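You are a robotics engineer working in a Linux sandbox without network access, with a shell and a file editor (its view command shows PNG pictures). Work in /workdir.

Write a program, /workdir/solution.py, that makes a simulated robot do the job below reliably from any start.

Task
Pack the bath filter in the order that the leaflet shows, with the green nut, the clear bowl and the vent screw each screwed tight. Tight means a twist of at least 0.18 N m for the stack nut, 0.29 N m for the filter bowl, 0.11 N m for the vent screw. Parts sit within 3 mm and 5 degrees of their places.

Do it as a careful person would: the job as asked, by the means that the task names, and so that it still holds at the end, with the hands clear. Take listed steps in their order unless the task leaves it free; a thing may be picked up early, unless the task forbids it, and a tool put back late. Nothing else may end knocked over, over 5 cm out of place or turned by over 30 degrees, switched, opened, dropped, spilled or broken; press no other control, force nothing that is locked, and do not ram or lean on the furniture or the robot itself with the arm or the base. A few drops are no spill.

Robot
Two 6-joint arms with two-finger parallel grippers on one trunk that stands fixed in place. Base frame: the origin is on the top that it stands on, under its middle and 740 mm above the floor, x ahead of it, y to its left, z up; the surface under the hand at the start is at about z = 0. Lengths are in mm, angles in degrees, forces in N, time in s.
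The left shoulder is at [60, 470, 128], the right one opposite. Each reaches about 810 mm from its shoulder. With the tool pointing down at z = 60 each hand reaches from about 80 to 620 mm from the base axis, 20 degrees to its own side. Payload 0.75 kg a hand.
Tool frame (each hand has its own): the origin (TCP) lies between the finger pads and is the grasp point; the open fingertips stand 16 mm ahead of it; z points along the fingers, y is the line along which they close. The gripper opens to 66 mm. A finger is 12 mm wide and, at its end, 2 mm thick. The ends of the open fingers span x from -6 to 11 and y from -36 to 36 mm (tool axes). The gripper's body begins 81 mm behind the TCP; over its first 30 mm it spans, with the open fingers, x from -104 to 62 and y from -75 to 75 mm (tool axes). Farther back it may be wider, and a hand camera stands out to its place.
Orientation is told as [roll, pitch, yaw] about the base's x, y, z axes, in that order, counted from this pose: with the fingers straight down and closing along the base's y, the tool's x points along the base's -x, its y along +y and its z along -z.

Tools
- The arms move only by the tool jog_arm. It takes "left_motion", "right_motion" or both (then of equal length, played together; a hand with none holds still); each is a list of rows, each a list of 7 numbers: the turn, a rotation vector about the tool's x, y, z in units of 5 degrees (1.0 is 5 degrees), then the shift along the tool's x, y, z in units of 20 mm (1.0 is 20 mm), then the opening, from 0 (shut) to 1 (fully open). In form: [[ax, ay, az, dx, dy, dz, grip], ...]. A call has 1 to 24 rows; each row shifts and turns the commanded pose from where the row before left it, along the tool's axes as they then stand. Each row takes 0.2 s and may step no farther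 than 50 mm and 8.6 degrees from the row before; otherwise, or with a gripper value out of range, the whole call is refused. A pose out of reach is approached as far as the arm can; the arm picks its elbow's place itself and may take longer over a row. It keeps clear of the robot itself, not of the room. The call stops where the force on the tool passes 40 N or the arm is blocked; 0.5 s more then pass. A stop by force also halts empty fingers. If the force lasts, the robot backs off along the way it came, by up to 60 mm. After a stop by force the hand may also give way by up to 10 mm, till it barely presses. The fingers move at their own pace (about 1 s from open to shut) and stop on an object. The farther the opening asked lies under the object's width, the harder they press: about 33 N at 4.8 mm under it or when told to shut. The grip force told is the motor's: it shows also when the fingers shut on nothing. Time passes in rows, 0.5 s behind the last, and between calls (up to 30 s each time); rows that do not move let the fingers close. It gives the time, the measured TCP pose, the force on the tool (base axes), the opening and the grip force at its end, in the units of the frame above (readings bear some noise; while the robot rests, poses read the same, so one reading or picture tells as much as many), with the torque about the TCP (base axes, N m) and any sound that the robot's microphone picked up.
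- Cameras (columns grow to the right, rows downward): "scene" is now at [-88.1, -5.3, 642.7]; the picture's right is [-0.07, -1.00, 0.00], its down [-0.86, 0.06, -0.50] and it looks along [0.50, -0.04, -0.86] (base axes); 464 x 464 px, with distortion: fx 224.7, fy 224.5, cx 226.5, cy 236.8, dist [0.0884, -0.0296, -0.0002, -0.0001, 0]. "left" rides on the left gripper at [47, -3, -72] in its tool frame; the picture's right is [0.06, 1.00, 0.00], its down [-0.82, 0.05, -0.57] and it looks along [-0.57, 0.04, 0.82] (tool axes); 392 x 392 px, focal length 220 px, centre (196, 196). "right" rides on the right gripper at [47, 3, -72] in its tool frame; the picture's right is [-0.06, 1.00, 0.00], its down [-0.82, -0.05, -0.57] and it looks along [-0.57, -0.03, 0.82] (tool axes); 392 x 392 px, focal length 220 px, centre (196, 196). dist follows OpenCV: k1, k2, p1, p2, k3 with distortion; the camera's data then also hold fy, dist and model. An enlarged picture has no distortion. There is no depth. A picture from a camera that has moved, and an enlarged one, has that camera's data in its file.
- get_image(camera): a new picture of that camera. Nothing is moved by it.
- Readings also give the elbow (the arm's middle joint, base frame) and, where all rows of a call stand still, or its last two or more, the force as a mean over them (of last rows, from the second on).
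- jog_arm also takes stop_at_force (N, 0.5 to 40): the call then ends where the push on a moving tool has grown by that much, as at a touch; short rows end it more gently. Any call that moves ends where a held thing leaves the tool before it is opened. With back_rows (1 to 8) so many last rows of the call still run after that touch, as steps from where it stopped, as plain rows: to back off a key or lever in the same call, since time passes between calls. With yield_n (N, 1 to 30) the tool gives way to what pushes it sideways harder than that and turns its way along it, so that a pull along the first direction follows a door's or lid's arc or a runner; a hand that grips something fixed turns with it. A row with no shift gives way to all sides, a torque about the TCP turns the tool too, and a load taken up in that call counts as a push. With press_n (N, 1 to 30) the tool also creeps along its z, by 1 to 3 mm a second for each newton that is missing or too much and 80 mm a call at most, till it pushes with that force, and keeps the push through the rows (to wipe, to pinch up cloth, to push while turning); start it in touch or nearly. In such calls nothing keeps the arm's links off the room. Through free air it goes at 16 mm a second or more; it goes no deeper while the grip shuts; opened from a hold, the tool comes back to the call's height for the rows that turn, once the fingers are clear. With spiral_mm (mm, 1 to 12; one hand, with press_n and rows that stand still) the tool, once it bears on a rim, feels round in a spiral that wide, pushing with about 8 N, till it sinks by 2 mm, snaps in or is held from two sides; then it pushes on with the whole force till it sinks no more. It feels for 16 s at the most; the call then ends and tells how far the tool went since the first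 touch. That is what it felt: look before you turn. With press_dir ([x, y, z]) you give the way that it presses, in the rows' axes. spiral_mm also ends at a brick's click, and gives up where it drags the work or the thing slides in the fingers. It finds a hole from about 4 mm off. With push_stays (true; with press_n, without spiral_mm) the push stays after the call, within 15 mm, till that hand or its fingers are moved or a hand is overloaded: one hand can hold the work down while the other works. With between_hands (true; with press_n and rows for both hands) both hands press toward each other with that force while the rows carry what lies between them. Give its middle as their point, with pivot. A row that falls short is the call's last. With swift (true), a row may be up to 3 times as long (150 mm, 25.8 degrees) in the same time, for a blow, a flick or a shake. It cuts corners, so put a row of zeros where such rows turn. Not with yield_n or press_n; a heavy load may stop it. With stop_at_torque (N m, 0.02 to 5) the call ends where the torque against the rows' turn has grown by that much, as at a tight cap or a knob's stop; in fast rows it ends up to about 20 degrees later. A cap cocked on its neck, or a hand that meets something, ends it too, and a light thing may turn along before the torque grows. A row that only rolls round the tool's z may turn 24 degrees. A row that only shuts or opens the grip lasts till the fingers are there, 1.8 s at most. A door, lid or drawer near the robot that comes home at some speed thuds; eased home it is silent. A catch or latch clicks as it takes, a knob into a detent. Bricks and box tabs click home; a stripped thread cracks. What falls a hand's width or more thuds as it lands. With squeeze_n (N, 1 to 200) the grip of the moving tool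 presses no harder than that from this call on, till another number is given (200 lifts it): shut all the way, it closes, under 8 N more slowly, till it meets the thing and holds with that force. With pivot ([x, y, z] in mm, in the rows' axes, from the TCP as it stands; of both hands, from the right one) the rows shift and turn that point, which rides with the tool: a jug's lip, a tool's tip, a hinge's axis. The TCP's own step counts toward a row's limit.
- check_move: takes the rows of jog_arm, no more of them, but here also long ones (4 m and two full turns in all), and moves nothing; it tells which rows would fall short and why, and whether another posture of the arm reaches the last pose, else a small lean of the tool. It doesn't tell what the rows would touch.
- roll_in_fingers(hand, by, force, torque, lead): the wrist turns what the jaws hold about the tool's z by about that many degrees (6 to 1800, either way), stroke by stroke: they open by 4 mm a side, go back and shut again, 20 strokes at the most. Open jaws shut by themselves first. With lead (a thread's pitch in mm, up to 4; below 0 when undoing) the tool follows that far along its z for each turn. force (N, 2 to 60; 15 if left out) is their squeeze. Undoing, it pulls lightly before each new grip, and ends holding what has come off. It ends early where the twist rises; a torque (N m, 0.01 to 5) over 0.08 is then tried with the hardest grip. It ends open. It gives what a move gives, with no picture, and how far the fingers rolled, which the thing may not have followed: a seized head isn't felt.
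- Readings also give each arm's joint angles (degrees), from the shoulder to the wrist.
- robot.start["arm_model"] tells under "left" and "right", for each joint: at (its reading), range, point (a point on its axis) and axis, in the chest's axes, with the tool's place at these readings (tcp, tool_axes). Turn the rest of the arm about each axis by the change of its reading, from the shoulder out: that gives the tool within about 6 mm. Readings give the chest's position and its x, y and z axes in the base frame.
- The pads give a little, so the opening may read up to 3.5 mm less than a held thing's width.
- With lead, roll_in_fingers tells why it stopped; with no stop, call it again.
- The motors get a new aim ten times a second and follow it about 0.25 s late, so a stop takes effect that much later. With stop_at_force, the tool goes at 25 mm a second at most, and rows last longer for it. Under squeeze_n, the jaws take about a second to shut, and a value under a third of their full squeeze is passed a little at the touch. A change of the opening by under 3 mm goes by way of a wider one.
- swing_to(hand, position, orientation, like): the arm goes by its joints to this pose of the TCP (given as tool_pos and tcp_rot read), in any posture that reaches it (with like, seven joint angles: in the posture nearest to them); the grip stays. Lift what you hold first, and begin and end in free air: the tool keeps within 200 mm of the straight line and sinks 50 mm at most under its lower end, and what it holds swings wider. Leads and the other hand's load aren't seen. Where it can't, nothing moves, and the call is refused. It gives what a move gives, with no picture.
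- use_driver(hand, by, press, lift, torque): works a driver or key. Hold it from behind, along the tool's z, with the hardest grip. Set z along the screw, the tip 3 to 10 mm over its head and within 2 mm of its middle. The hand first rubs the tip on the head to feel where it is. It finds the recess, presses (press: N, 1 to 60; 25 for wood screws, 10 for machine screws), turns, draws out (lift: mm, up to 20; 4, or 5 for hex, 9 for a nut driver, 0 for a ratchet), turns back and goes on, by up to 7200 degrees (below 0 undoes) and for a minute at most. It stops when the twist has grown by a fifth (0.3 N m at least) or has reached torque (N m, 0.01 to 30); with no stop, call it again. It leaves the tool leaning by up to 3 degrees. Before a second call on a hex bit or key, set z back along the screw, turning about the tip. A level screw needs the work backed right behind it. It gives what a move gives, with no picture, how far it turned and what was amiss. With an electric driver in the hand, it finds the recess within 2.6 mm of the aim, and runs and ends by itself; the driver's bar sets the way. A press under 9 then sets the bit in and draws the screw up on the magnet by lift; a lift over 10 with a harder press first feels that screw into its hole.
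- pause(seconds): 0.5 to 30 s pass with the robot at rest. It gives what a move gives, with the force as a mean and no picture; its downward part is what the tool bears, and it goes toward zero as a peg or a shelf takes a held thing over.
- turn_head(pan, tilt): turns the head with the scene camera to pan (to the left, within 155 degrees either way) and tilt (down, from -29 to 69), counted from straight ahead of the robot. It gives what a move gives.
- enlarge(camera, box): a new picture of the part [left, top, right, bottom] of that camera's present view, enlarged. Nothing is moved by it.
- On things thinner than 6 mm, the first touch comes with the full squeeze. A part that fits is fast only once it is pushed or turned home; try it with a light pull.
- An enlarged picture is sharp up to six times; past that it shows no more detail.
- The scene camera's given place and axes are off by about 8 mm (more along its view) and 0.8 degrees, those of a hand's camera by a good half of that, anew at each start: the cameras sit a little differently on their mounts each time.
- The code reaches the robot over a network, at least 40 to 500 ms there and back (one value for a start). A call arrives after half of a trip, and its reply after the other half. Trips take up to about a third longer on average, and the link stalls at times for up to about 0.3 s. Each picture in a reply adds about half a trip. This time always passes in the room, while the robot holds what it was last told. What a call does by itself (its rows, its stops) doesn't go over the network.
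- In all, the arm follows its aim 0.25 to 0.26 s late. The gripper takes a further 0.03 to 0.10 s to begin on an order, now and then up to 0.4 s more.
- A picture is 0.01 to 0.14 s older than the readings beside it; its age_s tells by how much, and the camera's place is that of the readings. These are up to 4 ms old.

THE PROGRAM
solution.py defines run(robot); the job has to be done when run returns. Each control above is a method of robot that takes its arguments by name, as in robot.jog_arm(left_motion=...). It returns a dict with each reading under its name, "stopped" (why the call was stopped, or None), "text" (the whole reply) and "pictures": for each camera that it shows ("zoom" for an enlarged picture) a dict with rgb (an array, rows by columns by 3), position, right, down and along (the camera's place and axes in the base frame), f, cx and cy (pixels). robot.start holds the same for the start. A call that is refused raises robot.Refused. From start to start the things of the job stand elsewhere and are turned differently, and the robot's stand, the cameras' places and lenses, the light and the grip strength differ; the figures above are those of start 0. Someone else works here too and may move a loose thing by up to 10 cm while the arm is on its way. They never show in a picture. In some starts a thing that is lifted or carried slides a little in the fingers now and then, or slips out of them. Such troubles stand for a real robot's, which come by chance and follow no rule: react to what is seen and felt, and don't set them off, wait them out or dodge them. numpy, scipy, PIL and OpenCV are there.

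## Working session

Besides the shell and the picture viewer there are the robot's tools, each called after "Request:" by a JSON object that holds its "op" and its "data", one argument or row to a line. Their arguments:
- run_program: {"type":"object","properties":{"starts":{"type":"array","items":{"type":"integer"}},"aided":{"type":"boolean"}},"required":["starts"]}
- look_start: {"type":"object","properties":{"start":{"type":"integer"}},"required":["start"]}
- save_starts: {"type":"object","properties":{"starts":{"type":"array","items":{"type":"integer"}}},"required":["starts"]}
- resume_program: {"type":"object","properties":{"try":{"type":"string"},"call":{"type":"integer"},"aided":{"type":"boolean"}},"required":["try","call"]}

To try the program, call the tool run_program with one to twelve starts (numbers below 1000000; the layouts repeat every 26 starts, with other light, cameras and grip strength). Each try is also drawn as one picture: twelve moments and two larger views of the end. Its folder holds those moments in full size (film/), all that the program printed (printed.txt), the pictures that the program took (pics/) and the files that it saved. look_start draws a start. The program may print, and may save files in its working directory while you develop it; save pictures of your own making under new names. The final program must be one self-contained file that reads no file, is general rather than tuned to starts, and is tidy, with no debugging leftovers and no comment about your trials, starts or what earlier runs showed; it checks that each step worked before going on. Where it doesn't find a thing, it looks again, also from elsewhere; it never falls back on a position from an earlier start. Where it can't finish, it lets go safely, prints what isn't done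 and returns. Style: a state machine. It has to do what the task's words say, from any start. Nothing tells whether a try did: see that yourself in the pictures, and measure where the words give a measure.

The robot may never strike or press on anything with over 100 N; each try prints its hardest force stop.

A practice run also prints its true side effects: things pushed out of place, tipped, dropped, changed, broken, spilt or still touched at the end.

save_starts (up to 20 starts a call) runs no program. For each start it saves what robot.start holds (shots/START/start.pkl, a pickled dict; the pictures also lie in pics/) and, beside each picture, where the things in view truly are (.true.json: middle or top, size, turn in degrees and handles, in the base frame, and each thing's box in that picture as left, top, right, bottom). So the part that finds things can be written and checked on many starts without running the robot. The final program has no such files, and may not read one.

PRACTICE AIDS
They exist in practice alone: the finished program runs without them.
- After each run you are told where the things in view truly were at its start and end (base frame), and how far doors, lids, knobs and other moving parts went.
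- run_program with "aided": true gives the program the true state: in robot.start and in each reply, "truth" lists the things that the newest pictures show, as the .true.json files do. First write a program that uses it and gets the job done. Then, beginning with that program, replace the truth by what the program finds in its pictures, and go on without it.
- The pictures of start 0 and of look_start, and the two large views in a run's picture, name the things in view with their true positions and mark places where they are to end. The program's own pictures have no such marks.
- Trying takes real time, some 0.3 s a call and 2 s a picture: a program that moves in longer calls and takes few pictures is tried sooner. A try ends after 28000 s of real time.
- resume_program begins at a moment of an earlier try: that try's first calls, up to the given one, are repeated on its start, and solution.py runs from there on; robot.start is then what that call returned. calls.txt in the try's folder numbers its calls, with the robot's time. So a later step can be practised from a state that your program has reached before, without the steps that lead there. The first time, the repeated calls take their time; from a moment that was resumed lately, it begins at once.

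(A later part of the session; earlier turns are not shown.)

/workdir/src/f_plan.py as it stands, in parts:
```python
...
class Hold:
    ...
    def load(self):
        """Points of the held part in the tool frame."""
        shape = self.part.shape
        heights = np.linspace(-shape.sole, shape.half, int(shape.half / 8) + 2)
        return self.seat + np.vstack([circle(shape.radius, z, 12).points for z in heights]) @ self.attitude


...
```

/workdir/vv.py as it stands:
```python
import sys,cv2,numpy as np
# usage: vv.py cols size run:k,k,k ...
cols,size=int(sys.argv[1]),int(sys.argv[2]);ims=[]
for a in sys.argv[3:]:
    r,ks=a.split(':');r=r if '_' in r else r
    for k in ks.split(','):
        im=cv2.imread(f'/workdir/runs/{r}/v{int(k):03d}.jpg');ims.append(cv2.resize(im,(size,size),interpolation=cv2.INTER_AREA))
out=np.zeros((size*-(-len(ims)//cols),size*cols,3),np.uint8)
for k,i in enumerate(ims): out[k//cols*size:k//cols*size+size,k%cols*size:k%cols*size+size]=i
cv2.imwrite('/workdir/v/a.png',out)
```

```bash
cd /workdir && cat src/g_job.py
```

```text
# ---------------------------------------------------------------------------- the job


class Cameras:
    """Takes pictures and places them by the calibration."""

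    def __init__(self, robot, arms):
        self.robot, self.arms = robot, arms
        self.models = {"scene": SceneModel(), **{hand: arm.model for hand, arm in arms.items()}}
        self.bench = dict.fromkeys(self.models, np.full(3, 140.0))

    def placed(self, picture, camera):
        view = View(picture, camera, self.arms.get(camera))
        self.models[camera].place(view)
        return view

    def picture(self, camera):
        reply = self.robot.get_image(camera=camera)
        view = self.placed(reply["pictures"][camera], camera)
        if view.joints is not None:
            self.arms[camera].q = view.joints
        colour = view.bench_colour()
        if colour is not None:
            self.bench[camera] = colour
        view.balance(self.bench[camera])
        return view

    def closer(self, view, point, radius):
        """An enlarged picture of what lies within `radius` of the point in that view."""
        half = int(np.clip(radius * view.pixels_per_mm(point), view.size / 12, view.size / 2))
        u, v = np.clip(view.project(point), half, view.size - half).astype(int).tolist()
        reply = self.robot.enlarge(camera=view.camera, box=[u - half, v - half, u + half, v + half])
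        zoom = self.placed(reply["pictures"]["zoom"], view.camera)
        if zoom.joints is not None:
            zoom.joints = view.joints
            self.models[view.camera].place(zoom)
            zoom.axes = view.axes @ view.told[1].T @ zoom.told[1]
        zoom.balance(view.bench_colour_in(zoom))
        return zoom


# Where the right hand looks from, counted from the head: x, y, z, lean, and the x, y that its camera turns to.
SURVEY = ((-30, -260, 225, 10, -250, -150), (10, -140, 215, -5, -100, 0), (-60, -170, 215, 20, 0, 0),
          (-170, -170, 235, -12, 0, -230), (-220, -90, 215, 8, 100, 0), (-130, -60, 215, 0, 0, 0),
          (-160, 20, 215, 25, 0, 0), (0, -30, 225, 22, -200, 0))
# Where the scene camera turns for one overview after another.
PANS = (-15, 8, -30)

# The offsets at which a part feels for the rod or the hole, one after the other.
FEELERS = [np.zeros(3)] * 2 + [radius * about_z(angle + 30 * (radius > 2))[:, 0]
                               for radius in (1.4, 2.6) for angle in (0, 180, 60, 240, 120, 300)]
STROKE = 150.0
MOST_TRIES = 12


class Job:
    """The state machine. Each state is a method that returns the next one."""

    def __init__(self, robot):
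        self.robot = robot
        self.arms = {hand: Arm(robot, hand) for hand in HANDS}
        self.cameras = Cameras(robot, self.arms)
        self.world = None
        self.done = 0
        self.tries = self.searches = self.pokes = self.strokes = 0
        self.hold = self.heading = self.level = None
        self.aside = self.tight = False
        self.camera_errors = {}

    @property
    def step(self):
        return STEPS[self.done]

    @property
    def loose_kinds(self):
        return [kind for kind in SHAPES if any(step.kind == kind for step in STEPS[self.done:])]

    def on_axis(self, level):
        """Where the present part's middle is when its lowest point is at this level on the filter's axis."""
        return self.world.head.centre + self.step.middle(level)

    # ------------------------------------------------------------------------ moving

    def other(self, arm):
        return next(other for other in self.arms.values() if other is not arm)

    def go(self, arm, goal, station=None, hold=None):
        """Takes an arm to these joint angles on a free way; tells whether it got there."""
        arm.station = None
        for _ in range(3):
            opening = arm.opening if hold else max(arm.opening, arm.grip * FULL_OPENING)
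            arm.sweep(route(self.world, arm, goal, opening, hold) if self.world else [goal])
            if np.abs(arm.q - goal).max() < 3:
                arm.station = station
                return True
            if hold and not self.holding():
                break
        return False

    def park(self, arm):
        if arm.station != "parked":
            self.go(arm, arm.model.joints_for(np.array([280, SHOULDER[arm.hand][1], 320]), leaning(0, 0)), "parked")

    def park_both(self):
        for arm in self.arms.values():
            self.park(arm)

    def watch(self, arm):
        """Brings this hand's camera to look at the filter from the side."""
        if arm.station != "watching":
            heading = outward(arm.hand, self.world.head.centre)
            axes = leaning(heading, 44)
            eye = at_height(self.world.head.centre - 265 * about_z(heading)[:, 0], 200)
            arm.grip = 1.0
            self.go(arm, arm.model.joints_for(eye - axes @ arm.model.mount[0], axes), "watching")

    def travel(self, centre, loaded):
        """Takes the hold to `centre`, with the other arm out of the way."""
        self.park(self.other(self.hold.arm))
        return self.go(self.hold.arm, self.hold.joints(centre, self.heading), hold=self.hold if loaded else None)

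    def miss(self, goal):
        return goal - self.hold.part_pose()[0]

    def bring(self, goal, step=8.0):
        return self.hold.arm.move(*self.hold.pose(goal, self.heading), step=step)

    def sink_to(self, goal, step=6.0):
        self.bring(goal, step)
        for _ in range(2):
            miss = self.miss(goal)
            self.log("  sink", miss @ about_z(self.heading))
            if not -4 < miss[2] < -0.8:
                break
            self.hold.arm.nudge(miss * [np.nan, np.nan, 0.9], learn=0.1)

    def centre_on(self, goal, tolerance):
        """Nudges the hold over `goal`, harder while the joints stick."""
        gain = 0.85
        for _ in range(5):
            miss = self.miss(goal)
            self.log("  centre", miss @ about_z(self.heading))
            if norm(miss[:2]) < tolerance or norm(miss) > 15:
                break
            self.hold.arm.nudge(miss * [gain, gain, 0.8 if abs(miss[2]) > 2 else np.nan])
            stuck = self.miss(goal)[:2] @ miss[:2] > 0.6 * miss[:2] @ miss[:2]
            gain = gain + 0.6 if stuck else 0.85

    def withdraw(self, way):
        """Draws the open hand up and back from the filter, leaning it as far as its reach demands."""
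        arm = self.hold.arm
        p, axes = arm.pose
        pinch = p + PINCH * axes[:, 2] - way * leaning(self.heading, self.step.lean)[:, 2]
        axes = leaning(self.heading, max(least_lean(arm, pinch), angle_between(axes[:, 2], -UP)))
        arm.move(pinch - PINCH * axes[:, 2], axes)

    def holding(self):
        return self.hold.arm.grip == 0 and abs(self.hold.arm.opening - 2 * self.hold.part.shape.radius + 2.5) < 5

    def anchored(self):
        """Whether the held part stays where it is under a light pull."""
        arm = self.hold.arm
        height = arm.pose[0][2]
        for pull in (2.0, 3.2):
            arm.nudge(np.array([np.nan, np.nan, pull]), rows=2, learn=0)
            self.log("  pull", arm.pose[0][2] - height, arm.force)
            if arm.pose[0][2] - height > 1.5:
                return False
            if norm(arm.force) > 25:
                break
        return True

    # ------------------------------------------------------------------------ looking

    def overview(self, pan):
        self.park_both()
        self.robot.turn_head(pan=pan, tilt=56)
        whole = self.cameras.picture("scene")
        return whole, [self.cameras.closer(whole, np.array([x, y, 0.0]), 190) for x in (430, 150) for y in (130, -110, -350)]

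    def look_around(self, head):
        """Pictures of the whole bench from both hands' cameras."""
        views = []
        for arm, side in zip(self.arms.values(), (1, -1)):
            for x, y, z, lean, look_x, look_y in SURVEY:
                p = head + [x, side * y, z]
                heading = outward(arm.hand, p)
                spin = (heading - bearing([look_x - x, side * (look_y - y)]) + 180) % 360 - 180
                self.go(arm, within_reach(arm.hand, p, leaning(heading, lean, np.clip(spin, -150, 150))))
                views.append(self.cameras.picture(arm.hand))
            self.park(arm)
        return views

    def close_views(self, point, radius):
        """Enlarged pictures of a place at the filter from the working hand and from the watching one."""
        arm = self.hold.arm
        self.watch(self.other(arm))
        views = [self.cameras.closer(self.cameras.picture(hand), point, radius) for hand in (arm.hand, self.other(arm).hand)]
        stack = [cylinder for cylinder in self.world.fitted if cylinder[0] == SHAPES["press disc"].radius]
        for view in views:
            view.screens = [fingers(*arm.pose, arm.opening),
                            solid([(BOSS_RADIUS - 2, 0, BOSS_TOP - 2), *stack[-1:]], self.world.head.centre)]
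        return views

    def post(self, view):
        """Which camera took the picture, and at which station."""
        return view.camera, self.arms[view.camera].station

    def landmark(self):
        """The fixed thing nearest to where the present part goes on: its kind and place."""
        centre = self.world.head.centre
        if self.step.kind == "vent screw":
            return "nipple", centre + (self.step.mouth - ALL_SHAPES["nipple"].half) * UP
        if self.step.kind == "filter bowl":
            return "stack nut", centre + (STEPS[self.done - 1].seat + SHAPES["stack nut"].sole) * UP
        return "rod", centre

    def measure(self):
        """Finds the held part from both hands' cameras, set true on a landmark of the filter."""
        part = self.hold.part
        tall = part.kind == "filter bowl"
        centre, axes = self.hold.part_pose()
        own, side = self.close_views(centre - (part.shape.sole + (-10 if tall else 10)) * UP, 70 if tall else 48)
        for view, reach, trust in ((own, 2.0, [1, 1, 0]), (side, 5.0, [1, 1, 1])):
            view.screens.append(solid(sections(part.kind), centre, axes, 3.0))
            error = camera_error(view, *self.landmark(), self.world.head.axes, reach)
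            view.screens.pop()
            self.log("  error", view.camera, error)
            if error is not None:
                self.camera_errors[self.post(view)] = error * trust
            view.eye = view.eye + self.camera_errors.get(self.post(view), 0)
        fit = fit_held(own, side, part.kind, centre, axes, 6 if tall else 21)
        self.log("rod", view=own, fit=[fit, Fit(*self.landmark(), self.world.head.axes, 1, 1)])
        self.log("rod", view=side, fit=[fit, Fit(*self.landmark(), self.world.head.axes, 1, 1)])
        self.log("held", self.hold.arm.opening, fit and ((fit.centre - centre) @ about_z(self.heading), fit.tilt, fit.visible, fit.support))
        return fit

    def fitted_height(self):
        """How far over its seat the present part sits on the filter, or None where it isn't seen there."""
        kind, seat = self.step.kind, self.on_axis(self.step.seat)
        if kind in STACK:
            view = self.cameras.picture(self.hold.arm.hand)
            self.log("top", disc_on_top(view, seat), view=view)
            return 0.0 if disc_on_top(view, seat) == kind else None
        views = self.close_views(seat - (50 * UP if kind == "filter bowl" else 0), 45)
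        for view in views:
            view.eye = view.eye + self.camera_errors.get(self.post(view), 0)
        fit = fit_on_filter(views, kind, seat, 18)
        self.log("rod", view=views[0], fit=fit)
        self.log("rod", view=views[1], fit=fit)
        self.log("placed", fit and (fit.centre - seat, fit.tilt, fit.visible, fit.support))
        if fit is None or fit.support < (0.25 if self.tight else 0.4) or (kind in SMALL_SCREWS and wall_colour(views[-1], fit) < 0.3):
            return None
        return fit.centre[2] - seat[2]

    # ------------------------------------------------------------------------ planning

    def working_holds(self, part):
        step = next(step for step in STEPS[self.done:] if step.kind == part.kind)
        return working_holds(self.world, self.arms.values(), part, step)

    def put_down(self):
        """Sets the held part on a free spot from which it can be worked with; tells whether that went well."""
        hold, part = self.hold, self.hold.part
        part.failures = []
        spots = [spot for spot in free_spots(self.world, part, 0 if part.kind == self.step.kind else 190)
                 if in_range(hold.joints(spot + 45 * UP, outward(hold.arm.hand, spot)))]
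        for spot in spots[:80]:
            room, heading = best_heading(self.world, hold, spot)
            if room > 4 and best_grasp(self.world, self.working_holds(Part(part.kind, spot)))[0] > 4:
                break
        else:
            spot = part.centre
            heading = best_heading(self.world, hold, spot)[1]
        if heading is None:
            return False
        self.heading = heading
        self.log("aside", spot, heading)
        if not (self.travel(spot + 45 * UP, loaded=True) and self.holding()):
            return False
        self.bring(spot + 9 * UP)
        self.sink_to(spot + 0.3 * UP)
        part.centre = at_height(hold.part_pose()[0], spot[2])
        self.world.add(part)
        return self.holding()

    def open_and_rise(self):
        arm = self.hold.arm
        arm.let_go(self.hold.opening)
        arm.move(arm.pose[0] + (self.hold.depth + 20) * UP)

    # ------------------------------------------------------------------------ states: finding and fetching

    def survey(self):
        """Calibrates the cameras and arms on the parts, and maps the bench."""
        self.tries += 1
        if self.tries > 4:
            return self.give_up
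        whole, views = self.overview(PANS[(self.tries - 1) % len(PANS)])
        middle = self.world.head.centre if self.world else middle_of_work(views)
        if middle is None:
            return self.survey
        views += self.look_around(middle)
        parts, misfit = calibrate(self.cameras.models, views)
        self.cameras.models["scene"].place(whole)
        head = find_head(views)
        head = head and fit_outline(views, "rod", at_height(head.centre, 0), head.axes, 2.0, (2, 2, 0), yaw=1.0, by_colour=False)
        if head is None or misfit > 1.5:
            return self.survey
        self.world = World(head, leaflet_blocks(whole))
        self.world.parts = [Part(part.kind, part.centre) for part in parts]
        bowl = find_bowl(views)
        if bowl:
            self.world.parts.append(Part("filter bowl", at_height(bowl.centre, BOWL.middle)))
        self.world.map_clutter(views)
        self.log("misfit", misfit, "head", head.centre, head.support, [(p.kind[:4], p.centre[:2].round()) for p in self.world.parts])
        if norm(head.centre - middle) > 50:
            return self.survey
        self.tries = 0
        return self.choose

    def choose(self):
        """Settles which part to fetch with which hand, and whether it has to be set in a better place first."""
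        self.tries += 1
        if self.tries > MOST_TRIES:
            return self.give_up
        parts = [part for part in self.world.parts if part.kind == self.step.kind]
        if not parts:
            return self.search
        if any(near_robot(part.centre) for part in parts):
            self.park_both()
        holds = [hold for part in parts for hold in self.working_holds(part)]
        room, self.heading, self.hold = best_grasp(self.world, holds)
        self.aside = room < 1.5
        if not holds:
            parts = [part for part in self.world.parts if part.kind == "filter bowl"]
        if self.aside:
            others = [fingertip_hold(arm, part, lean, spin, 5) for lean, spin in ((24, 0), (10, 0), (0, 0), (20, 180))
                      for part in parts for arm in self.arms.values()]
            room, self.heading, self.hold = best_grasp(self.world, others)
        if self.hold is None:
            self.world.parts = [part for part in self.world.parts if part not in parts]
            return self.search
        self.log("choose", self.step.kind, self.hold.arm.hand, self.hold.part.centre, room, self.heading, self.hold.lean, self.aside)
        return self.approach

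    def search(self):
        """Looks for what isn't where it was: with the scene camera first, then also with the hands'."""
        self.searches += 1
        if self.searches > 5:
            return self.give_up
        whole, views = self.overview(PANS[self.searches % len(PANS)])
        if self.searches > 1:
            views += self.look_around(self.world.head.centre)
        for view in views:
            self.world.notice(view, kinds=self.loose_kinds)
        bowl = self.step.kind != "vent screw" and find_bowl(views)
        if bowl and norm((bowl.centre - self.world.head.centre)[:2]) > BOX_HALF:
            self.world.parts = [part for part in self.world.parts if part.kind != "filter bowl"]
            self.world.add(Part("filter bowl", at_height(bowl.centre, BOWL.middle)))
        self.log("search", [(p.kind[:4], p.centre[:2].round()) for p in self.world.parts], view=whole)
        return self.choose

    def relocate(self, fit, view):
        """Takes over where a picture from the hand shows the chosen part; gives how far that is from before."""
        part = self.hold.part
        anchor = (part.shape.half - 4) * UP if part.kind == "filter bowl" else 0
        before, part.centre = part.centre, on_level(view.eye, fit.centre + anchor, (part.centre + anchor)[2]) - anchor
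        return norm(part.centre - before)

    def approach(self):
        """Goes over the part and checks that it, and what lies about it, is as planned."""
        hold, arm, part = self.hold, self.hold.arm, self.hold.part
        arm.resume()
        arm.grip = hold.opening / FULL_OPENING
        planned, known = part.centre, list(self.world.parts)
        if not self.travel(planned + (hold.depth + LOOK_GAP) * UP, loaded=False):
            part.failures.append((arm.hand, self.heading))
            return self.choose
        view = self.cameras.picture(arm.hand)
        self.world.notice(view, kinds=self.loose_kinds, around=planned, within=100)
        new = [other for other in self.world.parts if other not in known]
        fit = fit_outline([view], part.kind, part.centre, spread=(6, 6, 3))
        self.log("look", fit and (fit.centre - planned, fit.visible, fit.support), [(p.kind, p.centre) for p in new], view=view, fit=fit)
        if fit is None or fit.support < 0.45:
            self.world.parts.remove(part)
            return self.choose if any(other.kind == part.kind for other in new) else self.search
        self.relocate(fit, view)
        return self.grasp if norm(part.centre - planned) < 5 and not new else self.choose

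    def grasp(self):
        """Looks again from close by, takes the part and lifts it."""
        hold, arm, part = self.hold, self.hold.arm, self.hold.part
        self.bring(part.centre + (hold.depth + 5) * UP)
        view = self.cameras.picture(arm.hand)
        view.screens = [fingers(*view.tool, view.opening)]
        fit = fit_outline([view], part.kind, part.centre, reach=2.5, spread=(3, 3, 1.5), by_colour=False)
        self.log("rod", fit and (fit.centre - part.centre, fit.visible, fit.support), view=view, fit=fit)
        if fit is None or fit.support < 0.45 or self.relocate(fit, view) > 6:
            return self.back_off
        self.sink_to(part.centre)
        self.centre_on(part.centre, 2.0)
        if self.miss(part.centre)[2] < -3.5 or norm(self.miss(part.centre)[:2]) > 3.5:
            return self.back_off
        self.log("force", arm.force)
        if arm.force[2] > 12:
            arm.nudge(np.array([np.nan, np.nan, 1.5]), learn=0)
        arm.set_opening(0)
        self.log("shut", arm.opening, self.miss(part.centre))
        if not self.holding():
            return self.back_off
        self.bring(part.centre + 45 * UP, 12)
        self.world.parts.remove(part)
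        if not self.holding():
            return self.lost
        return self.set_aside if self.aside else self.carry

    def back_off(self):
        """Gives up this grasp."""
        part = self.hold.part
        self.open_and_rise()
        part.failures.append((self.hold.arm.hand, self.heading))
        if len(part.failures) >= 3:
            self.world.parts.remove(part)
        return self.choose

    def lost(self):
        """The part has left the fingers."""
        self.log("LOST", self.hold.arm.opening, self.hold.arm.pose[0])
        self.hold.arm.let_go(self.hold.opening)
        self.searches = 0
        return self.search

    def set_aside(self):
        if self.put_down():
            self.open_and_rise()
            return self.choose
        return self.give_up if self.holding() else self.lost

    def carry(self):
        self.heading = working_heading(self.world, self.hold, self.step)
        self.pokes = 0
        arrived = self.heading is not None and self.travel(self.on_axis(self.step.entry), loaded=True)
        if not self.holding():
            return self.lost
        return self.align if arrived else self.set_aside

    # ------------------------------------------------------------------------ states: fitting

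    def align(self):
        """Measures how the part lies in the fingers, just over what it is to go on."""
        hover = self.on_axis(self.step.hover)
        if norm(self.miss(hover)) > 6:
            self.bring(hover)
        fit = self.measure() if self.holding() else None
        if not self.holding():
            return self.release
        if fit and fit.support > (0.3 if self.step.kind == "filter bowl" else 0.45):
            self.hold.correct(fit)
        fit_to_go = in_range(self.hold.joints(self.on_axis(self.step.mouth), self.heading))
        if fit_to_go and self.pokes < len(FEELERS) and (self.step.pitch or self.hold.lean > self.step.lean - 6):
            return self.insert
        self.hold.arm.move(self.hold.arm.pose[0] + max(self.miss(self.on_axis(self.step.entry))[2], 0) * UP)
        return self.set_aside

    def insert(self):
        """Sets the part gently on the rod, the boss, the stack or the hole, and feels whether it goes on."""
        arm, step = self.hold.arm, self.step
        mouth = self.on_axis(step.mouth) + FEELERS[self.pokes] @ about_z(self.heading).T
        self.pokes += 1
        if self.miss(mouth)[2] < -20:
            self.bring(mouth + 14 * UP)
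        self.sink_to(mouth + 4 * UP)
        self.centre_on(mouth + 4 * UP, 0.5)
        arm.nudge(self.miss(mouth - 6.5 * UP), rows=5, learn=0)
        self.log("entered", self.miss(mouth) @ about_z(self.heading))
        if not self.holding():
            return self.release
        if step.kind in SMALL_SCREWS:
            return self.start_thread
        return self.lower if self.miss(mouth)[2] > 2.5 else self.align

    def lower(self):
        """Leads the part down to where it rests."""
        step, past_collar = self.step, ROD_COLLAR - 11
        for level in [past_collar] * (step.rest + 3 < past_collar < step.mouth) + [step.rest]:
            goal = self.on_axis(level + 0.5)
            for offset in FEELERS[1:8]:
                self.sink_to(goal + offset, 7)
                if not self.holding() or self.miss(goal)[2] > -2.8:
                    break
                self.bring(self.hold.part_pose()[0] + 4 * UP)
        self.level, self.strokes, self.tight = step.rest + 1, 0, False
        return self.screw if step.pitch and self.holding() else self.release

    def start_thread(self):
        """Turns the nut or screw under a light push, and makes sure that it has caught before letting go of it."""
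        arm, step = self.hold.arm, self.step
        start = arm.q[5]
        arm.spin(STROKE, 6, drop=step.mouth - step.rest + 3, stop_at_torque=0.3)
        depth = self.miss(self.on_axis(step.mouth))[2]
        caught = depth > 4 or (self.holding() and self.anchored())
        self.log("started", arm.q[5], depth, self.miss(self.on_axis(step.mouth)), caught, arm.twist)
        if not self.holding():
            return self.release
        if caught:
            self.level = np.clip(step.mouth - depth, step.rest - 0.5, step.mouth)
            self.strokes, self.tight = 0, False
            return self.screw
        arm.move(arm.pose[0] + 6 * UP)
        arm.spin(start, 8)
        return self.align

    def regrip(self):
        """Lets go, winds the wrist back and grips the part anew, with the tool as upright as the reach allows."""
        arm, kind = self.hold.arm, self.step.kind
        arm.let_go(self.hold.opening)
        arm.resume()
        pinch = self.world.head.centre + (self.level + SCREW_LEVEL[kind] + FINGERTIP + 0.5 - PINCH) * UP
        axes = leaning(outward(arm.hand, pinch), least_lean(arm, pinch))
        low, high = (arm.model.joints_for(pinch - PINCH * axes[:, 2] + lift * UP, axes) for lift in (0, 4))
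        arm.sweep([np.r_[high[:5], arm.q[5]], np.r_[high[:5], -STROKE]])
        for _ in range(3):
            arm.follow(np.linspace(np.r_[high[:5], -STROKE], np.r_[low[:5], -STROKE], 3))
            p, axes = arm.pose
            miss = pinch - p - PINCH * axes[:, 2]
            self.log("  regrip", miss, arm.q)
            if norm(miss[:2]) < 2 and abs(miss[2]) < 1.8:
                break
        arm.set_opening(0)

    def screw(self):
        """One stroke, which ends where the twist rises."""
        arm, step = self.hold.arm, self.step
        if self.strokes == 0 or arm.q[5] > STROKE - 40:
            self.strokes += 1
            if self.strokes > (step.rest - step.seat) / step.pitch * 180 / STROKE + 4:
                return self.release
            self.regrip()
        if not self.holding():
            return self.release
        start, last_turn = arm.q[5], self.level - step.seat < 1.2 * step.pitch + 2.5
        drop = min(step.pitch * (STROKE - start) / 360, self.level - step.seat)
        reply = arm.spin(STROKE, 4 if last_turn else 8, drop, stop_at_torque=0.13)
        self.level = max(self.level - step.pitch * (arm.q[5] - start) / 360, step.seat)
        self.log("stroke", self.level, arm.q[5], arm.twist, arm.opening, arm.pose[0] - self.world.head.centre)
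        return self.tighten if reply["stopped"] or arm.twist > 0.15 else self.screw

    def tighten(self):
        """Turns on by little steps until the wrist's torque, less its friction, is well over what counts as tight."""
        arm, needed = self.hold.arm, self.step.twist
        wanted, twists = 1.3 * needed + 0.12, []
        while len(twists) < 10 and arm.q[5] < JOINT_RANGE[1, 5] - 3 and self.holding():
            arm.spin(arm.q[5] + 2 + wanted / Arm.ROLL_STIFFNESS, 1.5)
            twists.append(arm.twist)
            self.log("  twist", arm.q[5], arm.twist, arm.opening)
            if twists[-1] >= wanted or max(twists[-2:]) < 0.12:
                break
        self.tight = max(twists, default=0) >= (wanted if len(twists) < 10 else needed + 0.12)
        return self.release if self.tight else self.screw

    def release(self):
        """Opens the fingers and draws the hand back along them."""
        arm = self.hold.arm
        arm.let_go(self.hold.opening)
        if abs(arm.q[5]) > 30:
            arm.spin(0, 8)
        self.withdraw(45)
        return self.inspect

    def inspect(self):
        """Checks that the part sits in its place before the next step begins."""
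        step = self.step
        height = self.fitted_height()
        if height is None:
            self.withdraw(35)
            return self.lost
        if step.pitch and not (self.tight and height < 4):
            self.tries += 1
            self.level, self.strokes = step.seat + max(height, 0), 0
            return self.screw if self.tries <= MOST_TRIES else self.give_up
        if height > 4:
            return self.give_up
        middle = self.on_axis(step.seat)[2]
        self.world.fitted += [(radius, 0, middle + high) for radius, _, high in sections(step.kind)]
        self.withdraw(35)
        self.done += 1
        self.tries = self.searches = 0
        self.tight = False
        return self.choose if self.done < len(STEPS) else self.finish

    def finish(self):
        self.park_both()
        print("The filter is packed, and its nut, bowl and vent screw are tight.")

    def give_up(self):
        """Sets down what is held, clears the hands and tells what is left."""
        if self.hold and self.hold.arm.grip == 0:
            to_mouth = self.miss(self.on_axis(self.step.mouth))
            if self.holding() and (to_mouth[2] < 0 or norm(to_mouth[:2]) > 5):
                self.put_down()
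            self.open_and_rise()
        self.park_both()
        print("Not done:", ", ".join(step.kind for step in STEPS[self.done:]))
```

```bash
cd /workdir && python3 vv.py 3 440 041_start17:80,83,85 && ls shots | tr '\n' ' '; ls shots/17 shots/17/pics 2>/dev/null; python3 - <<'E'
import json,glob
for f in glob.glob('shots/17/pics/*scene*.true.json'):
    d=json.load(open(f))
    for t in (d if isinstance(d,list) else d.get('things',d)):
        if 'vent' in str(t) or 'nut' in str(t): print(t)
E
```

```text
0 1 10 11 12 13 14 15 16 17 18 19 2 20 21 22 23 24 25 3 4 5 6 7 8 9 shots/17:
pics
start.pkl

shots/17/pics:
000_left.json
000_left.png
000_left.true.json
000_right.json
000_right.png
000_right.true.json
000_scene.json
000_scene.png
000_scene.true.json
{'name': 'stack nut', 'centre': [182.0, -104.0, 7.0], 'size': [28.0, 28.0, 14.0], 'yaw': -26.0, 'tilt': 0, 'foot_top_z': [0.0, 14.0], 'box': [230, 293, 238, 303]}
{'name': 'vent screw', 'centre': [375.0, 91.0, 10.0], 'size': [24.0, 24.0, 21.0], 'yaw': -86.0, 'tilt': 38, 'foot_top_z': [-9.0, 29.0], 'box': [170, 259, 177, 265]}
```

View /workdir/v/a.png

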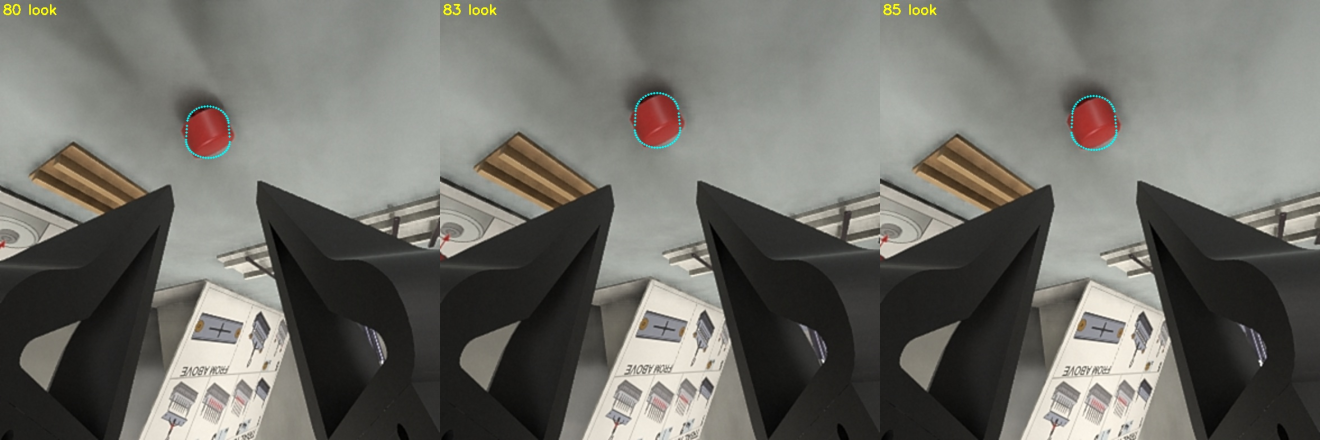

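```bash
cd /workdir && cat src/a_geometry.py src/d_world.py src/f_plan.py
```

```text
"""Packs the bath filter.

Lengths are in mm and angles in degrees. "True" poses lie in the frame of the bench, as the
cameras see it; "read" poses are what the motors report. A calibration made from the first
pictures turns the one into the other.
"""
from dataclasses import dataclass, field

import cv2
import numpy as np
from scipy import ndimage
from scipy.optimize import least_squares
from scipy.spatial.transform import Rotation

# ---------------------------------------------------------------------------- geometry

UP = np.array([0.0, 0.0, 1.0])
TOOL_DOWN = np.diag([-1.0, 1.0, -1.0])
HANDS = ("right", "left")
SHOULDER = {"left": np.array([60.0, 470.0, 128.0]), "right": np.array([60.0, -470.0, 128.0])}
UPPER_ARM = np.array([59.6, 0.0, 300.0])
FOREARM = 300.0
WRIST_TO_TCP = 200.0
FINGERTIP = 16.0
FULL_OPENING = 66.0
JOINT_RANGE = np.array([[-170, -95, 26, -165, 18, -165], [170, 66, 156, 165, 122, 165]], float)


def norm(v):
    return np.linalg.norm(v, axis=-1)


def unit(v):
    return v / norm(v)[..., None]


def turn(vector):
    """The rotation matrix of a rotation vector."""
    return cv2.Rodrigues(np.radians(np.asarray(vector, float)))[0]


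def turn_vector(matrix):
    return np.degrees(Rotation.from_matrix(matrix).as_rotvec())


def about_y(angle):
    c, s = np.cos(np.radians(angle)), np.sin(np.radians(angle))
    return np.array([[c, 0, s], [0, 1, 0], [-s, 0, c]])


def about_z(angle):
    c, s = np.cos(np.radians(angle)), np.sin(np.radians(angle))
    return np.array([[c, -s, 0], [s, c, 0], [0, 0, 1]])


def from_rpy(angles):
    return Rotation.from_euler("xyz", angles, degrees=True).as_matrix() @ TOOL_DOWN


def to_rpy(axes):
    return Rotation.from_matrix(axes @ TOOL_DOWN).as_euler("xyz", degrees=True)


def bearing(v):
    return np.degrees(np.arctan2(v[1], v[0]))


def angle_between(a, b):
    return np.degrees(np.arccos(np.clip(unit(a) @ unit(b), -1, 1)))


def at_height(points, z):
    return np.asarray(points) * [1, 1, 0] + z * UP


def leaning(heading, lean, spin=0.0):
    """Tool axes with the fingers pointing down and by `lean` toward `heading`.

    The camera trails on the low side, unless the tool is spun about its own axis.
    """
    return about_z(heading) @ about_y(-lean) @ TOOL_DOWN @ about_z(spin)


def outward(hand, point):
    """The heading in which this arm stretches to the point."""
    return bearing(point - SHOULDER[hand])


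def chain(hand, q):
    """Elbow, wrist, TCP, tool axes and the three pitch axes at the six joint angles q."""
    upper = about_z(q[0]) @ about_y(q[1])
    fore = upper @ about_y(q[2])
    rolled = fore @ about_z(q[3])
    tool = rolled @ about_y(q[4]) @ about_z(q[5])
    elbow = SHOULDER[hand] + upper @ UPPER_ARM
    wrist = elbow + FOREARM * fore[:, 2]
    return elbow, wrist, wrist + WRIST_TO_TCP * tool[:, 2], tool, (upper[:, 1], fore[:, 1], rolled[:, 1])


def forward(hand, q):
    return chain(hand, q)[2:4]


def inverse(hand, p, axes):
    """Joint angles for a pose, elbow up; a pose too far gives the stretched arm."""
    w = p - WRIST_TO_TCP * axes[:, 2] - SHOULDER[hand]
    upper = norm(UPPER_ARM)
    crank = np.degrees(np.arctan2(UPPER_ARM[0], UPPER_ARM[2]))
    bend = np.arccos(np.clip((w @ w - upper ** 2 - FOREARM ** 2) / (2 * upper * FOREARM), -1, 1))
    rise = np.arctan2(np.hypot(w[0], w[1]), w[2]) - np.arctan2(FOREARM * np.sin(bend), upper + FOREARM * np.cos(bend))
    q = [bearing(w), np.degrees(rise) - crank, np.degrees(bend) + crank]
    m = (about_z(q[0]) @ about_y(q[1] + q[2])).T @ axes
    wrist = np.arctan2(m[1, 2], m[0, 2]), np.arccos(np.clip(m[2, 2], -1, 1)), np.arctan2(m[2, 1], -m[2, 0])
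    return np.r_[q, np.degrees(wrist)]


def in_range(q):
    return bool(np.all((q >= JOINT_RANGE[0]) & (q <= JOINT_RANGE[1])))


def gravity_load(hand, q):
    """Rough torques (N m) that the arm's own weight puts on its joints."""
    elbow, wrist, _, tool, pitch = chain(hand, q)
    shoulder = SHOULDER[hand]
    masses = np.array([0.8, 0.7, 0.9])
    centres = np.array([(shoulder + elbow) / 2, (elbow + wrist) / 2, wrist + 80 * tool[:, 2]])
    load = np.zeros(6)
    for k, (joint, pivot) in enumerate(((1, shoulder), (2, elbow), (4, wrist))):
        arm = masses[k:] @ (centres[k:] - pivot)
        load[joint] = 0.00981 * (arm[0] * pitch[k][1] - arm[1] * pitch[k][0])
    return load


# ---------------------------------------------------------------------------- what is in the way

LEAFLET_SLANT = 0.54


def box_points(xs, ys, zs, spacing=11.0):
    """Points on the faces of a box."""
    axes = [np.linspace(a, b, int((b - a) / spacing) + 2) for a, b in (xs, ys, zs)]
    grid = np.stack(np.meshgrid(*axes), -1).reshape(-1, 3)
    return grid[((grid == grid.min(0)) | (grid == grid.max(0))).any(1)]


# In the tool frame: the finger rail, the camera, the bracket opposite it, and the wrist.
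HAND_BODY = np.vstack([box_points((-24, 29), (-75, 75), (-111, -81)),
                       [47, 0, -72] + box_points((-21, 21), (-21, 21), (-23, 0)) @ about_y(-35).T,
                       box_points((-120, -60), (-35, 35), (-135, -89), 18),
                       box_points((-35, 35), (-35, 35), (-225, -111), 28)])
FINGER_BODY = np.array([[x, y, z] for z in (16.5, 12, 6, 0, -10, -20, -32, -44, -56, -68)
                        for x in np.linspace(np.interp(z, (-60, -20, 16.5), (-28, -9, -6)),
                                             np.interp(z, (-60, -20, 16.5), (33, 15, 8.5)), 3)
                        for y in (0, np.interp(z, (-60, -20, 16.5), (26, 21, 2)))])


def hand_points(p, axes, opening):
    finger = FINGER_BODY + [0, opening / 2, 0]
    return p + np.vstack([finger, finger * [1, -1, 1], HAND_BODY]) @ axes.T


@dataclass(eq=False)
class Block:
    """An upright obstacle: a box with rounded corners, which may lean back along its x."""
    centre: np.ndarray
    top: float
    radius: float = 0.0
    half: tuple = (0.0, 0.0)
    axes: np.ndarray = field(default_factory=lambda: np.eye(3))
    slant: float = 0.0

    def distance(self, points):
        local = (points - self.centre) @ self.axes
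        x = np.maximum(np.abs(local[:, 0] - self.slant * points[:, 2]) - self.half[0], 0)
        aside = np.hypot(x, np.maximum(np.abs(local[:, 1]) - self.half[1], 0)) - self.radius
        above = points[:, 2] - self.top
        return np.where((aside > 0) & (above > 0), np.hypot(aside, above), np.maximum(aside, above))


def paper(colour):
    """Where a picture has the warm white of card and paper."""
    r, g, b = np.moveaxis(colour, -1, 0)
    return (g > 1.2) | ((g > 1.05) & (r - b > 0.045))


def leaflet_blocks(view):
    """The leaflets that stand in a row at the back of the bench, leaning away."""
    xs, ys, zs = np.arange(400, 660, 3.0), np.arange(-600, 600, 6.0), np.arange(10, 150, 4.0)
    floor = np.stack(np.meshgrid(xs, ys, [0.0], indexing="ij"), -1)[:, :, 0]
    white = paper(view.sample(view.colour, view.project(floor))).mean(1)
    front = xs[ndimage.gaussian_filter1d(white, 2.0, order=1).argmax()] - 3
    sheet = np.stack(np.broadcast_arrays(front + LEAFLET_SLANT * zs[:, None], ys, zs[:, None]), -1)
    columns = ndimage.binary_closing(paper(view.sample(view.colour, view.project(sheet))).mean(0) > 0.15, np.ones(7))
    runs = [ys[run] for run in ndimage.find_objects(ndimage.label(columns)[0])]
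    return [Block(np.array([front + 100, run.mean(), 0]), 285, 2, (98, np.ptp(run) / 2 + 6), slant=LEAFLET_SLANT - 0.03)
            for run in runs if len(run) > 12]


def clutter_map(views):
    """Where on the bench the pictures agree that something lies."""
    votes = seen = None
    for view in views:
        plan = Plan(view, 6.0)
        if votes is None:
            votes, seen = np.zeros((2,) + plan.points.shape[:2])
        colour = plan.lay(view.colour)
        r, g, b = np.moveaxis(colour, 2, 0)
        votes[plan.cut] += plan.valid * (paper(colour) | (g < 0.5) | (np.abs(r - b) > 0.17 * g))
        seen[plan.cut] += plan.valid
    return plan.points, ndimage.binary_opening(votes >= 0.55 * seen, np.ones((2, 2)))


class World:
    """The head, the loose parts and everything else that a hand has to keep clear of."""

    CLUTTER_TOP = 15.0

    def __init__(self, head, leaflets):
        self.head, self.leaflets = head, leaflets
        self.parts = []
        self.fitted = []
        self.rest = []
        self.taken = self.clutter = None

    def map_clutter(self, views):
        """Notes what lies on the bench besides the head and the parts."""
        self.taken = clutter_map(views)
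        rings = [at_height(part.centre, 0) for part in self.parts if part.kind == "seal ring"]
        self.rest = [Block(ring, 12, 1, (21, 35), self.head.axes) for ring in rings]
        self.explain(self.head_blocks() + [part.block() for part in self.parts] + [Block(ring, 12, 44) for ring in rings])

    def explain(self, blocks):
        """Takes what these blocks cover off the map of clutter."""
        points, taken = self.taken
        for block in blocks:
            taken &= block.distance(at_height(points.reshape(-1, 3), -99)).reshape(taken.shape) > 7
        self.clutter = (ndimage.distance_transform_edt(~taken) - 0.5) * Plan.CELL

    def add(self, part):
        self.parts.append(part)
        self.explain([part.block()])

    def notice(self, view, **where):
        """Brings the loose parts up to date with a picture; gives those that it shows."""
        shown = []
        for sighting in sorted(sight(view, **where), key=lambda s: -s.quality):
            spot = sighting.spot()
            ray = np.linspace(spot, on_level(view.eye, spot, min(view.eye[2], ROD_TOP)), 20)
            bowls = [part.block() for part in self.parts if part.kind == "filter bowl"]
            if min(block.distance(ray).min() for block in self.filter_blocks() + self.leaflets + bowls) < 0:
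                continue
            part = min((p for p in self.parts if p.kind == sighting.kind), key=lambda p: norm(p.centre - spot), default=None)
            if part is None or norm(part.centre - spot) > 25:
                if sighting.quality < 0.6:
                    continue
                part = Part(sighting.kind, spot, seen=0)
                self.add(part)
            elif norm(part.centre - spot) > 0.02 * norm(spot - view.eye):
                part.centre = spot
            part.seen += 1
            shown.append(part)
        return shown

    def head_blocks(self):
        centre, axes = self.head.centre, self.head.axes
        return [Block(centre, BOX_TOP + 2, 1, (44, 44), axes), Block(centre, 9, 1, (12, 68), axes),
                *(Block(centre + axes @ [55, y, 0], 23, 7, (9, 0), axes) for y in (-23, 23))]

    def filter_blocks(self):
        """The boss, the rod and what has been fitted on them."""
        cylinders = [(BOSS_RADIUS, 0, BOSS_TOP), (ROD_RADIUS, 0, ROD_TOP), *self.fitted]
        return [Block(self.head.centre, high + 1, radius) for radius, _, high in cylinders
                if not any(r >= radius and h > high for r, _, h in cylinders)]

    def fixed(self):
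        return [*self.head_blocks(), *self.filter_blocks(), *self.rest, *self.leaflets,
                Block(np.zeros(3), 60, 46), Block(np.zeros(3), 650, 26),
                *(Block(at_height(shoulder, 0), top, radius) for shoulder in SHOULDER.values()
                  for top, radius in ((12, 104), (80, 74), (170, 58)))]

    def distances(self, points, but=None, far=np.inf):
        """How far each point is from the nearest obstacle, up to `far`."""
        low, high = points.min(0), points.max(0)
        middle, size = (low + high)[None] / 2, norm(high - low) / 2
        least = np.full(len(points), far)
        for block in self.fixed() + [part.block() for part in self.parts if part is not but]:
            if block.top + far > low[2] and block.distance(middle)[0] < 1.2 * size + far:
                least = np.minimum(least, block.distance(points))
        if self.clutter is not None and low[2] < self.CLUTTER_TOP + far:
            cells = (points[:, :2] - [BENCH_X[0], BENCH_Y[0]]) / Plan.CELL
            aside = ndimage.map_coordinates(self.clutter, cells.T, order=1, mode="nearest")
            least = np.minimum(least, np.maximum(aside, points[:, 2] - self.CLUTTER_TOP))
        return least

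    def arm_clearance(self, arm, q, opening, load=None, but=None):
        """The clearance of an arm at these read joint angles; `load` are points of a held part in the tool frame."""
        p, axes = arm.model.true_pose(q)
        elbow, wrist = chain(arm.hand, q)[:2]
        points = hand_points(p, axes, opening)
        body_height = points[2 * len(FINGER_BODY):, 2].min()
        if load is not None:
            points = np.vstack([points, p + load @ axes.T])
        forearm = np.linspace(elbow, wrist, 12)
        return min(self.distances(points, but, 40.0).min(), body_height, self.distances(forearm, but, 75.0).min() - 35)
# ---------------------------------------------------------------------------- planning


@dataclass(frozen=True)
class Step:
    """A step of the leaflet, with the heights that the part's lowest point passes on its way."""
    kind: str
    hover: float  # where it is measured
    mouth: float  # where it meets what it goes on
    rest: float  # where it comes to rest when lowered
    seat: float  # where it ends
    pitch: float = 0.0
    twist: float = 0.0  # the torque that counts as tight, N m
    lean: float = 24.0  # at which the rod passes between the hand's finger rail and its bracket

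    def middle(self, level):
        """How high its middle is with its lowest point at this level."""
        return (level + ALL_SHAPES[self.kind].sole) * UP

    @property
    def entry(self):
        """Where it is brought over the filter."""
        return max(self.hover, ROD_TOP + 20)


STACK = ("grid disc", "felt pad", "grid disc", "carbon pad", "grid disc", "felt pad",
         "grid disc", "carbon pad", "grid disc", "felt pad", "press disc")
STEPS = (Step("seal ring", BOSS_TOP + 22, BOSS_TOP, 33.5, 30.2, lean=29.0),
         *(Step(kind, ROD_TOP + 30, ROD_TOP, BOSS_TOP + 8 * k, BOSS_TOP + 8 * k) for k, kind in enumerate(STACK)),
         Step("stack nut", ROD_TOP + 20, ROD_TOP, 139.0, 131.2, 1.25, 0.18),
         Step("filter bowl", ROD_TOP + 28, 131.4, 42.0, 34.0, 3.0, 0.29),
         Step("vent screw", 177.0, 164.2, 163.7, 157.5, 1.25, 0.11))
SMALL_SCREWS = ("stack nut", "vent screw")

# How high over a part's lowest point the fingertips end when they pick it up, and when they screw it.
PICK_LEVEL = {"stack nut": 5.0, "filter bowl": 75.0, "vent screw": 7.0}
SCREW_LEVEL = {"stack nut": 6.5, "filter bowl": 82.0, "vent screw": 7.5}
# The point on the tool's z about which a screwed part is held.
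PINCH = 12.0
# How far over a part the fingertips stop for a first look at it.
LOOK_GAP = 35.0
# The least room that a grasp is tried with; the fingers may nudge a neighbour.
LEAST_ROOM = -6.0


@dataclass
class Hold:
    """How a hand holds an upright part: the tool's axes at heading 0, and the part's middle in the tool frame."""
    arm: Arm
    part: Part
    attitude: np.ndarray
    seat: np.ndarray
    opening: float

    @property
    def depth(self):
        """How far the fingertips reach under the part's top."""
        return self.part.shape.half - (self.attitude @ ([0, 0, FINGERTIP + 3] - self.seat))[2]

    @property
    def lean(self):
        return angle_between(self.attitude[:, 2], -UP)

    def pose(self, centre, heading):
        axes = about_z(heading) @ self.attitude
        return centre - axes @ self.seat, axes

    def joints(self, centre, heading):
        return self.arm.model.joints_for(*self.pose(centre, heading))

    def part_pose(self):
        """Where the held part is now, and its axes."""
        p, axes = self.arm.pose
        return p + axes @ self.seat, axes @ self.attitude.T

    def correct(self, fit):
        """Takes over how a picture shows the part lying in the fingers."""
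        p, axes = self.arm.pose
        self.seat = (fit.centre - p) @ axes
        tilted = self.attitude @ axes.T @ fit.axes[:, 2]
        self.attitude = turn(np.cross(tilted, UP) / np.sinc(angle_between(tilted, UP) / 180) * 180 / np.pi) @ self.attitude

    def load(self):
        """Points of the held part in the tool frame."""
        shape = self.part.shape
        heights = np.linspace(-shape.sole, shape.half, int(shape.half / 8) + 2)
        return self.seat + np.vstack([circle(shape.radius, z, 12).points for z in heights]) @ self.attitude


def fingertip_hold(arm, part, lean, spin=0.0, gap=6.0):
    """The hold in which the fingertips reach down the part's side to the level that suits it."""
    axes = leaning(0, lean, spin)
    lowest = (np.array([[-6, 0, FINGERTIP], [8.4, 0, FINGERTIP + 0.5]]) @ axes.T)[:, 2].min()
    raised = part.kind == "seal ring" and part.centre[2] > 8
    level = PICK_LEVEL.get(part.kind, -3.0 if raised else 0.7)
    pinch = {"filter bowl": [2, 0, 0], "stack nut": [1, 0, PINCH], "vent screw": [1, 0, PINCH]}.get(part.kind, [3, 0, 14])
    middle = at_height(axes @ pinch, lowest - level + part.shape.sole)
    return Hold(arm, part, axes, middle @ axes, min(2 * (part.shape.radius + gap), FULL_OPENING))


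def least_lean(arm, point, elbow=31.0):
    """The smallest lean at which the fingers reach this point with the elbow still bent by that much."""
    for lean in range(40):
        axes = leaning(outward(arm.hand, point), lean)
        if arm.model.joints_for(point - PINCH * axes[:, 2], axes)[2] >= elbow:
            break
    return lean


def headings_about(hand, point, step=10):
    """Headings, beginning with the one in which the arm stretches to the point."""
    return [(outward(hand, point) + side * off, off) for off in range(0, 181, step) for side in ((1, -1) if off % 180 else (1,))]


def near_robot(point):
    return any(norm(point[:2] - foot) < 230 for foot, _ in ROBOT_FEET)


def best_heading(world, hold, centre, enough=8.0):
    """The heading that leaves most room for lowering the hold to `centre`, less a toll for odd and failed ones."""
    best = LEAST_ROOM, None
    for heading, off in headings_about(hold.arm.hand, centre):
        if best[0] >= enough - off / 60:
            break
        failed = sum(hand == hold.arm.hand and abs((heading - old + 180) % 360 - 180) < 25 for hand, old in hold.part.failures)
        joints = [hold.joints(centre + height * UP, heading) for height in (0, hold.depth + 10, hold.depth + LOOK_GAP)]
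        if all(in_range(q) for q in joints):
            room = min(world.arm_clearance(hold.arm, q, hold.opening, but=hold.part) for q in joints)
            merit = min(room, enough) - off / 60 - 2 * failed
            above = np.clip(hold.joints(centre + 200 * UP, heading), *JOINT_RANGE)
            if merit > best[0] and (not near_robot(centre) or hold.arm.allows([above, *joints[::-1]])):
                best = merit, heading
    return best


def best_grasp(world, holds):
    """Of these holds, the one that leaves most room for picking up a well seen part: room, heading, hold."""
    options = [(*best_heading(world, hold, hold.part.centre), hold) for hold in holds]
    options = [option for option in options if option[1] is not None]
    return max(options, key=lambda option: option[0] + min(option[2].part.seen, 3), default=(LEAST_ROOM, None, None))


def working_heading(world, hold, step):
    """The heading in which a hold can put its part in place, with the hand clear of the loose parts; or None."""
    entry, rest = (world.head.centre + step.middle(level) for level in (step.entry, step.rest))
    blocks = [part.block() for part in world.parts if part is not hold.part]
    for heading, _ in headings_about(hold.arm.hand, entry)[:1 if step.pitch else 9]:
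        p, axes = hold.pose(rest, heading)
        points = np.vstack([hand_points(p - back * axes[:, 2], axes, hold.opening) for back in (0, 30, 60)])
        if in_range(hold.joints(entry, heading)) and all(block.distance(points).min() > 8 for block in blocks):
            return heading
    return None


def working_holds(world, arms, part, step):
    """The holds in which this part can be put in its place."""
    entry = world.head.centre + step.middle(step.entry)
    leans = {arm: least_lean(arm, entry, 29) if part.kind in SMALL_SCREWS else step.lean for arm in arms}
    holds = [fingertip_hold(arm, part, lean) for arm, lean in leans.items() if lean <= max(min(leans.values()) + 2, 5)]
    return [hold for hold in holds if working_heading(world, hold, step) is not None]


def free_spots(world, part, keep_off):
    """Places on the bench with room all round for this part, `keep_off` from the head or more; the handiest first."""
    grid = np.stack(np.meshgrid(np.arange(110, 470, 15.0), np.arange(-350, 220, 15.0), [part.shape.sole]), -1).reshape(-1, 3)
    room = np.minimum(world.distances(at_height(grid, -99), but=part) - part.shape.radius, 45)
    free = (room > 10) & (norm(grid - part.centre) > 25) & (norm((grid - world.head.centre)[:, :2]) > keep_off)
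    order = np.argsort(norm(grid - world.head.centre + [120, 60, 0]) - 8 * room)
    return [grid[k] for k in order if free[k] and not near_robot(grid[k])]


def within_reach(hand, p, axes):
    """Joint angles for a read pose, drawn in toward the shoulder as far as the arm's reach demands."""
    inward = unit(at_height(SHOULDER[hand] - p, 0))
    for pull in range(0, 400, 10):
        q = inverse(hand, p + pull * inward, axes)
        if q[2] >= JOINT_RANGE[0, 2]:
            break
    return np.clip(q, *JOINT_RANGE)


def route(world, arm, goal, opening, hold=None):
    """Stations on a free way to these joint angles: straight if that is clear, else over the top."""
    options = {"load": hold.load(), "but": hold.part} if hold else {}

    def room(stations):
        least = np.inf
        for a, b in zip([arm.q, *stations], stations):
            for q in np.linspace(a, b, int(np.abs(b - a).max() / 2.5) + 2):
                way = min(norm(forward(arm.hand, q)[0] - end) for end in ends)
                wanted = min(tight + 0.3 * way, 28.0)
                least = min(least, world.arm_clearance(arm, q, opening, **options) - wanted)
                if least <= best[0]:
                    return least
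        return least

    def raised(q, height, pull):
        p, axes = forward(arm.hand, q)
        return within_reach(arm.hand, at_height(p, max(p[2], height)) + pull * unit(at_height(SHOULDER[arm.hand] - p, 0)), axes)

    ends = [forward(arm.hand, q)[0] for q in (arm.q, goal)]
    tight = min(world.arm_clearance(arm, q, opening, **options) for q in (arm.q, goal)) - 2
    ways = [[goal]]
    for height in (110, 205, 250, 310):
        ways += [[raised(arm.q, height, 0), raised(goal, height, 0), goal],
                 [raised(arm.q, height, 0), raised((arm.q + goal) / 2, height, 90), raised(goal, height, 0), goal]]
    best = -np.inf, None
    for way in ways:
        best = max(best, (room(way), way), key=lambda option: option[0])
        if best[0] >= 0:
            break
    return best[1]
```

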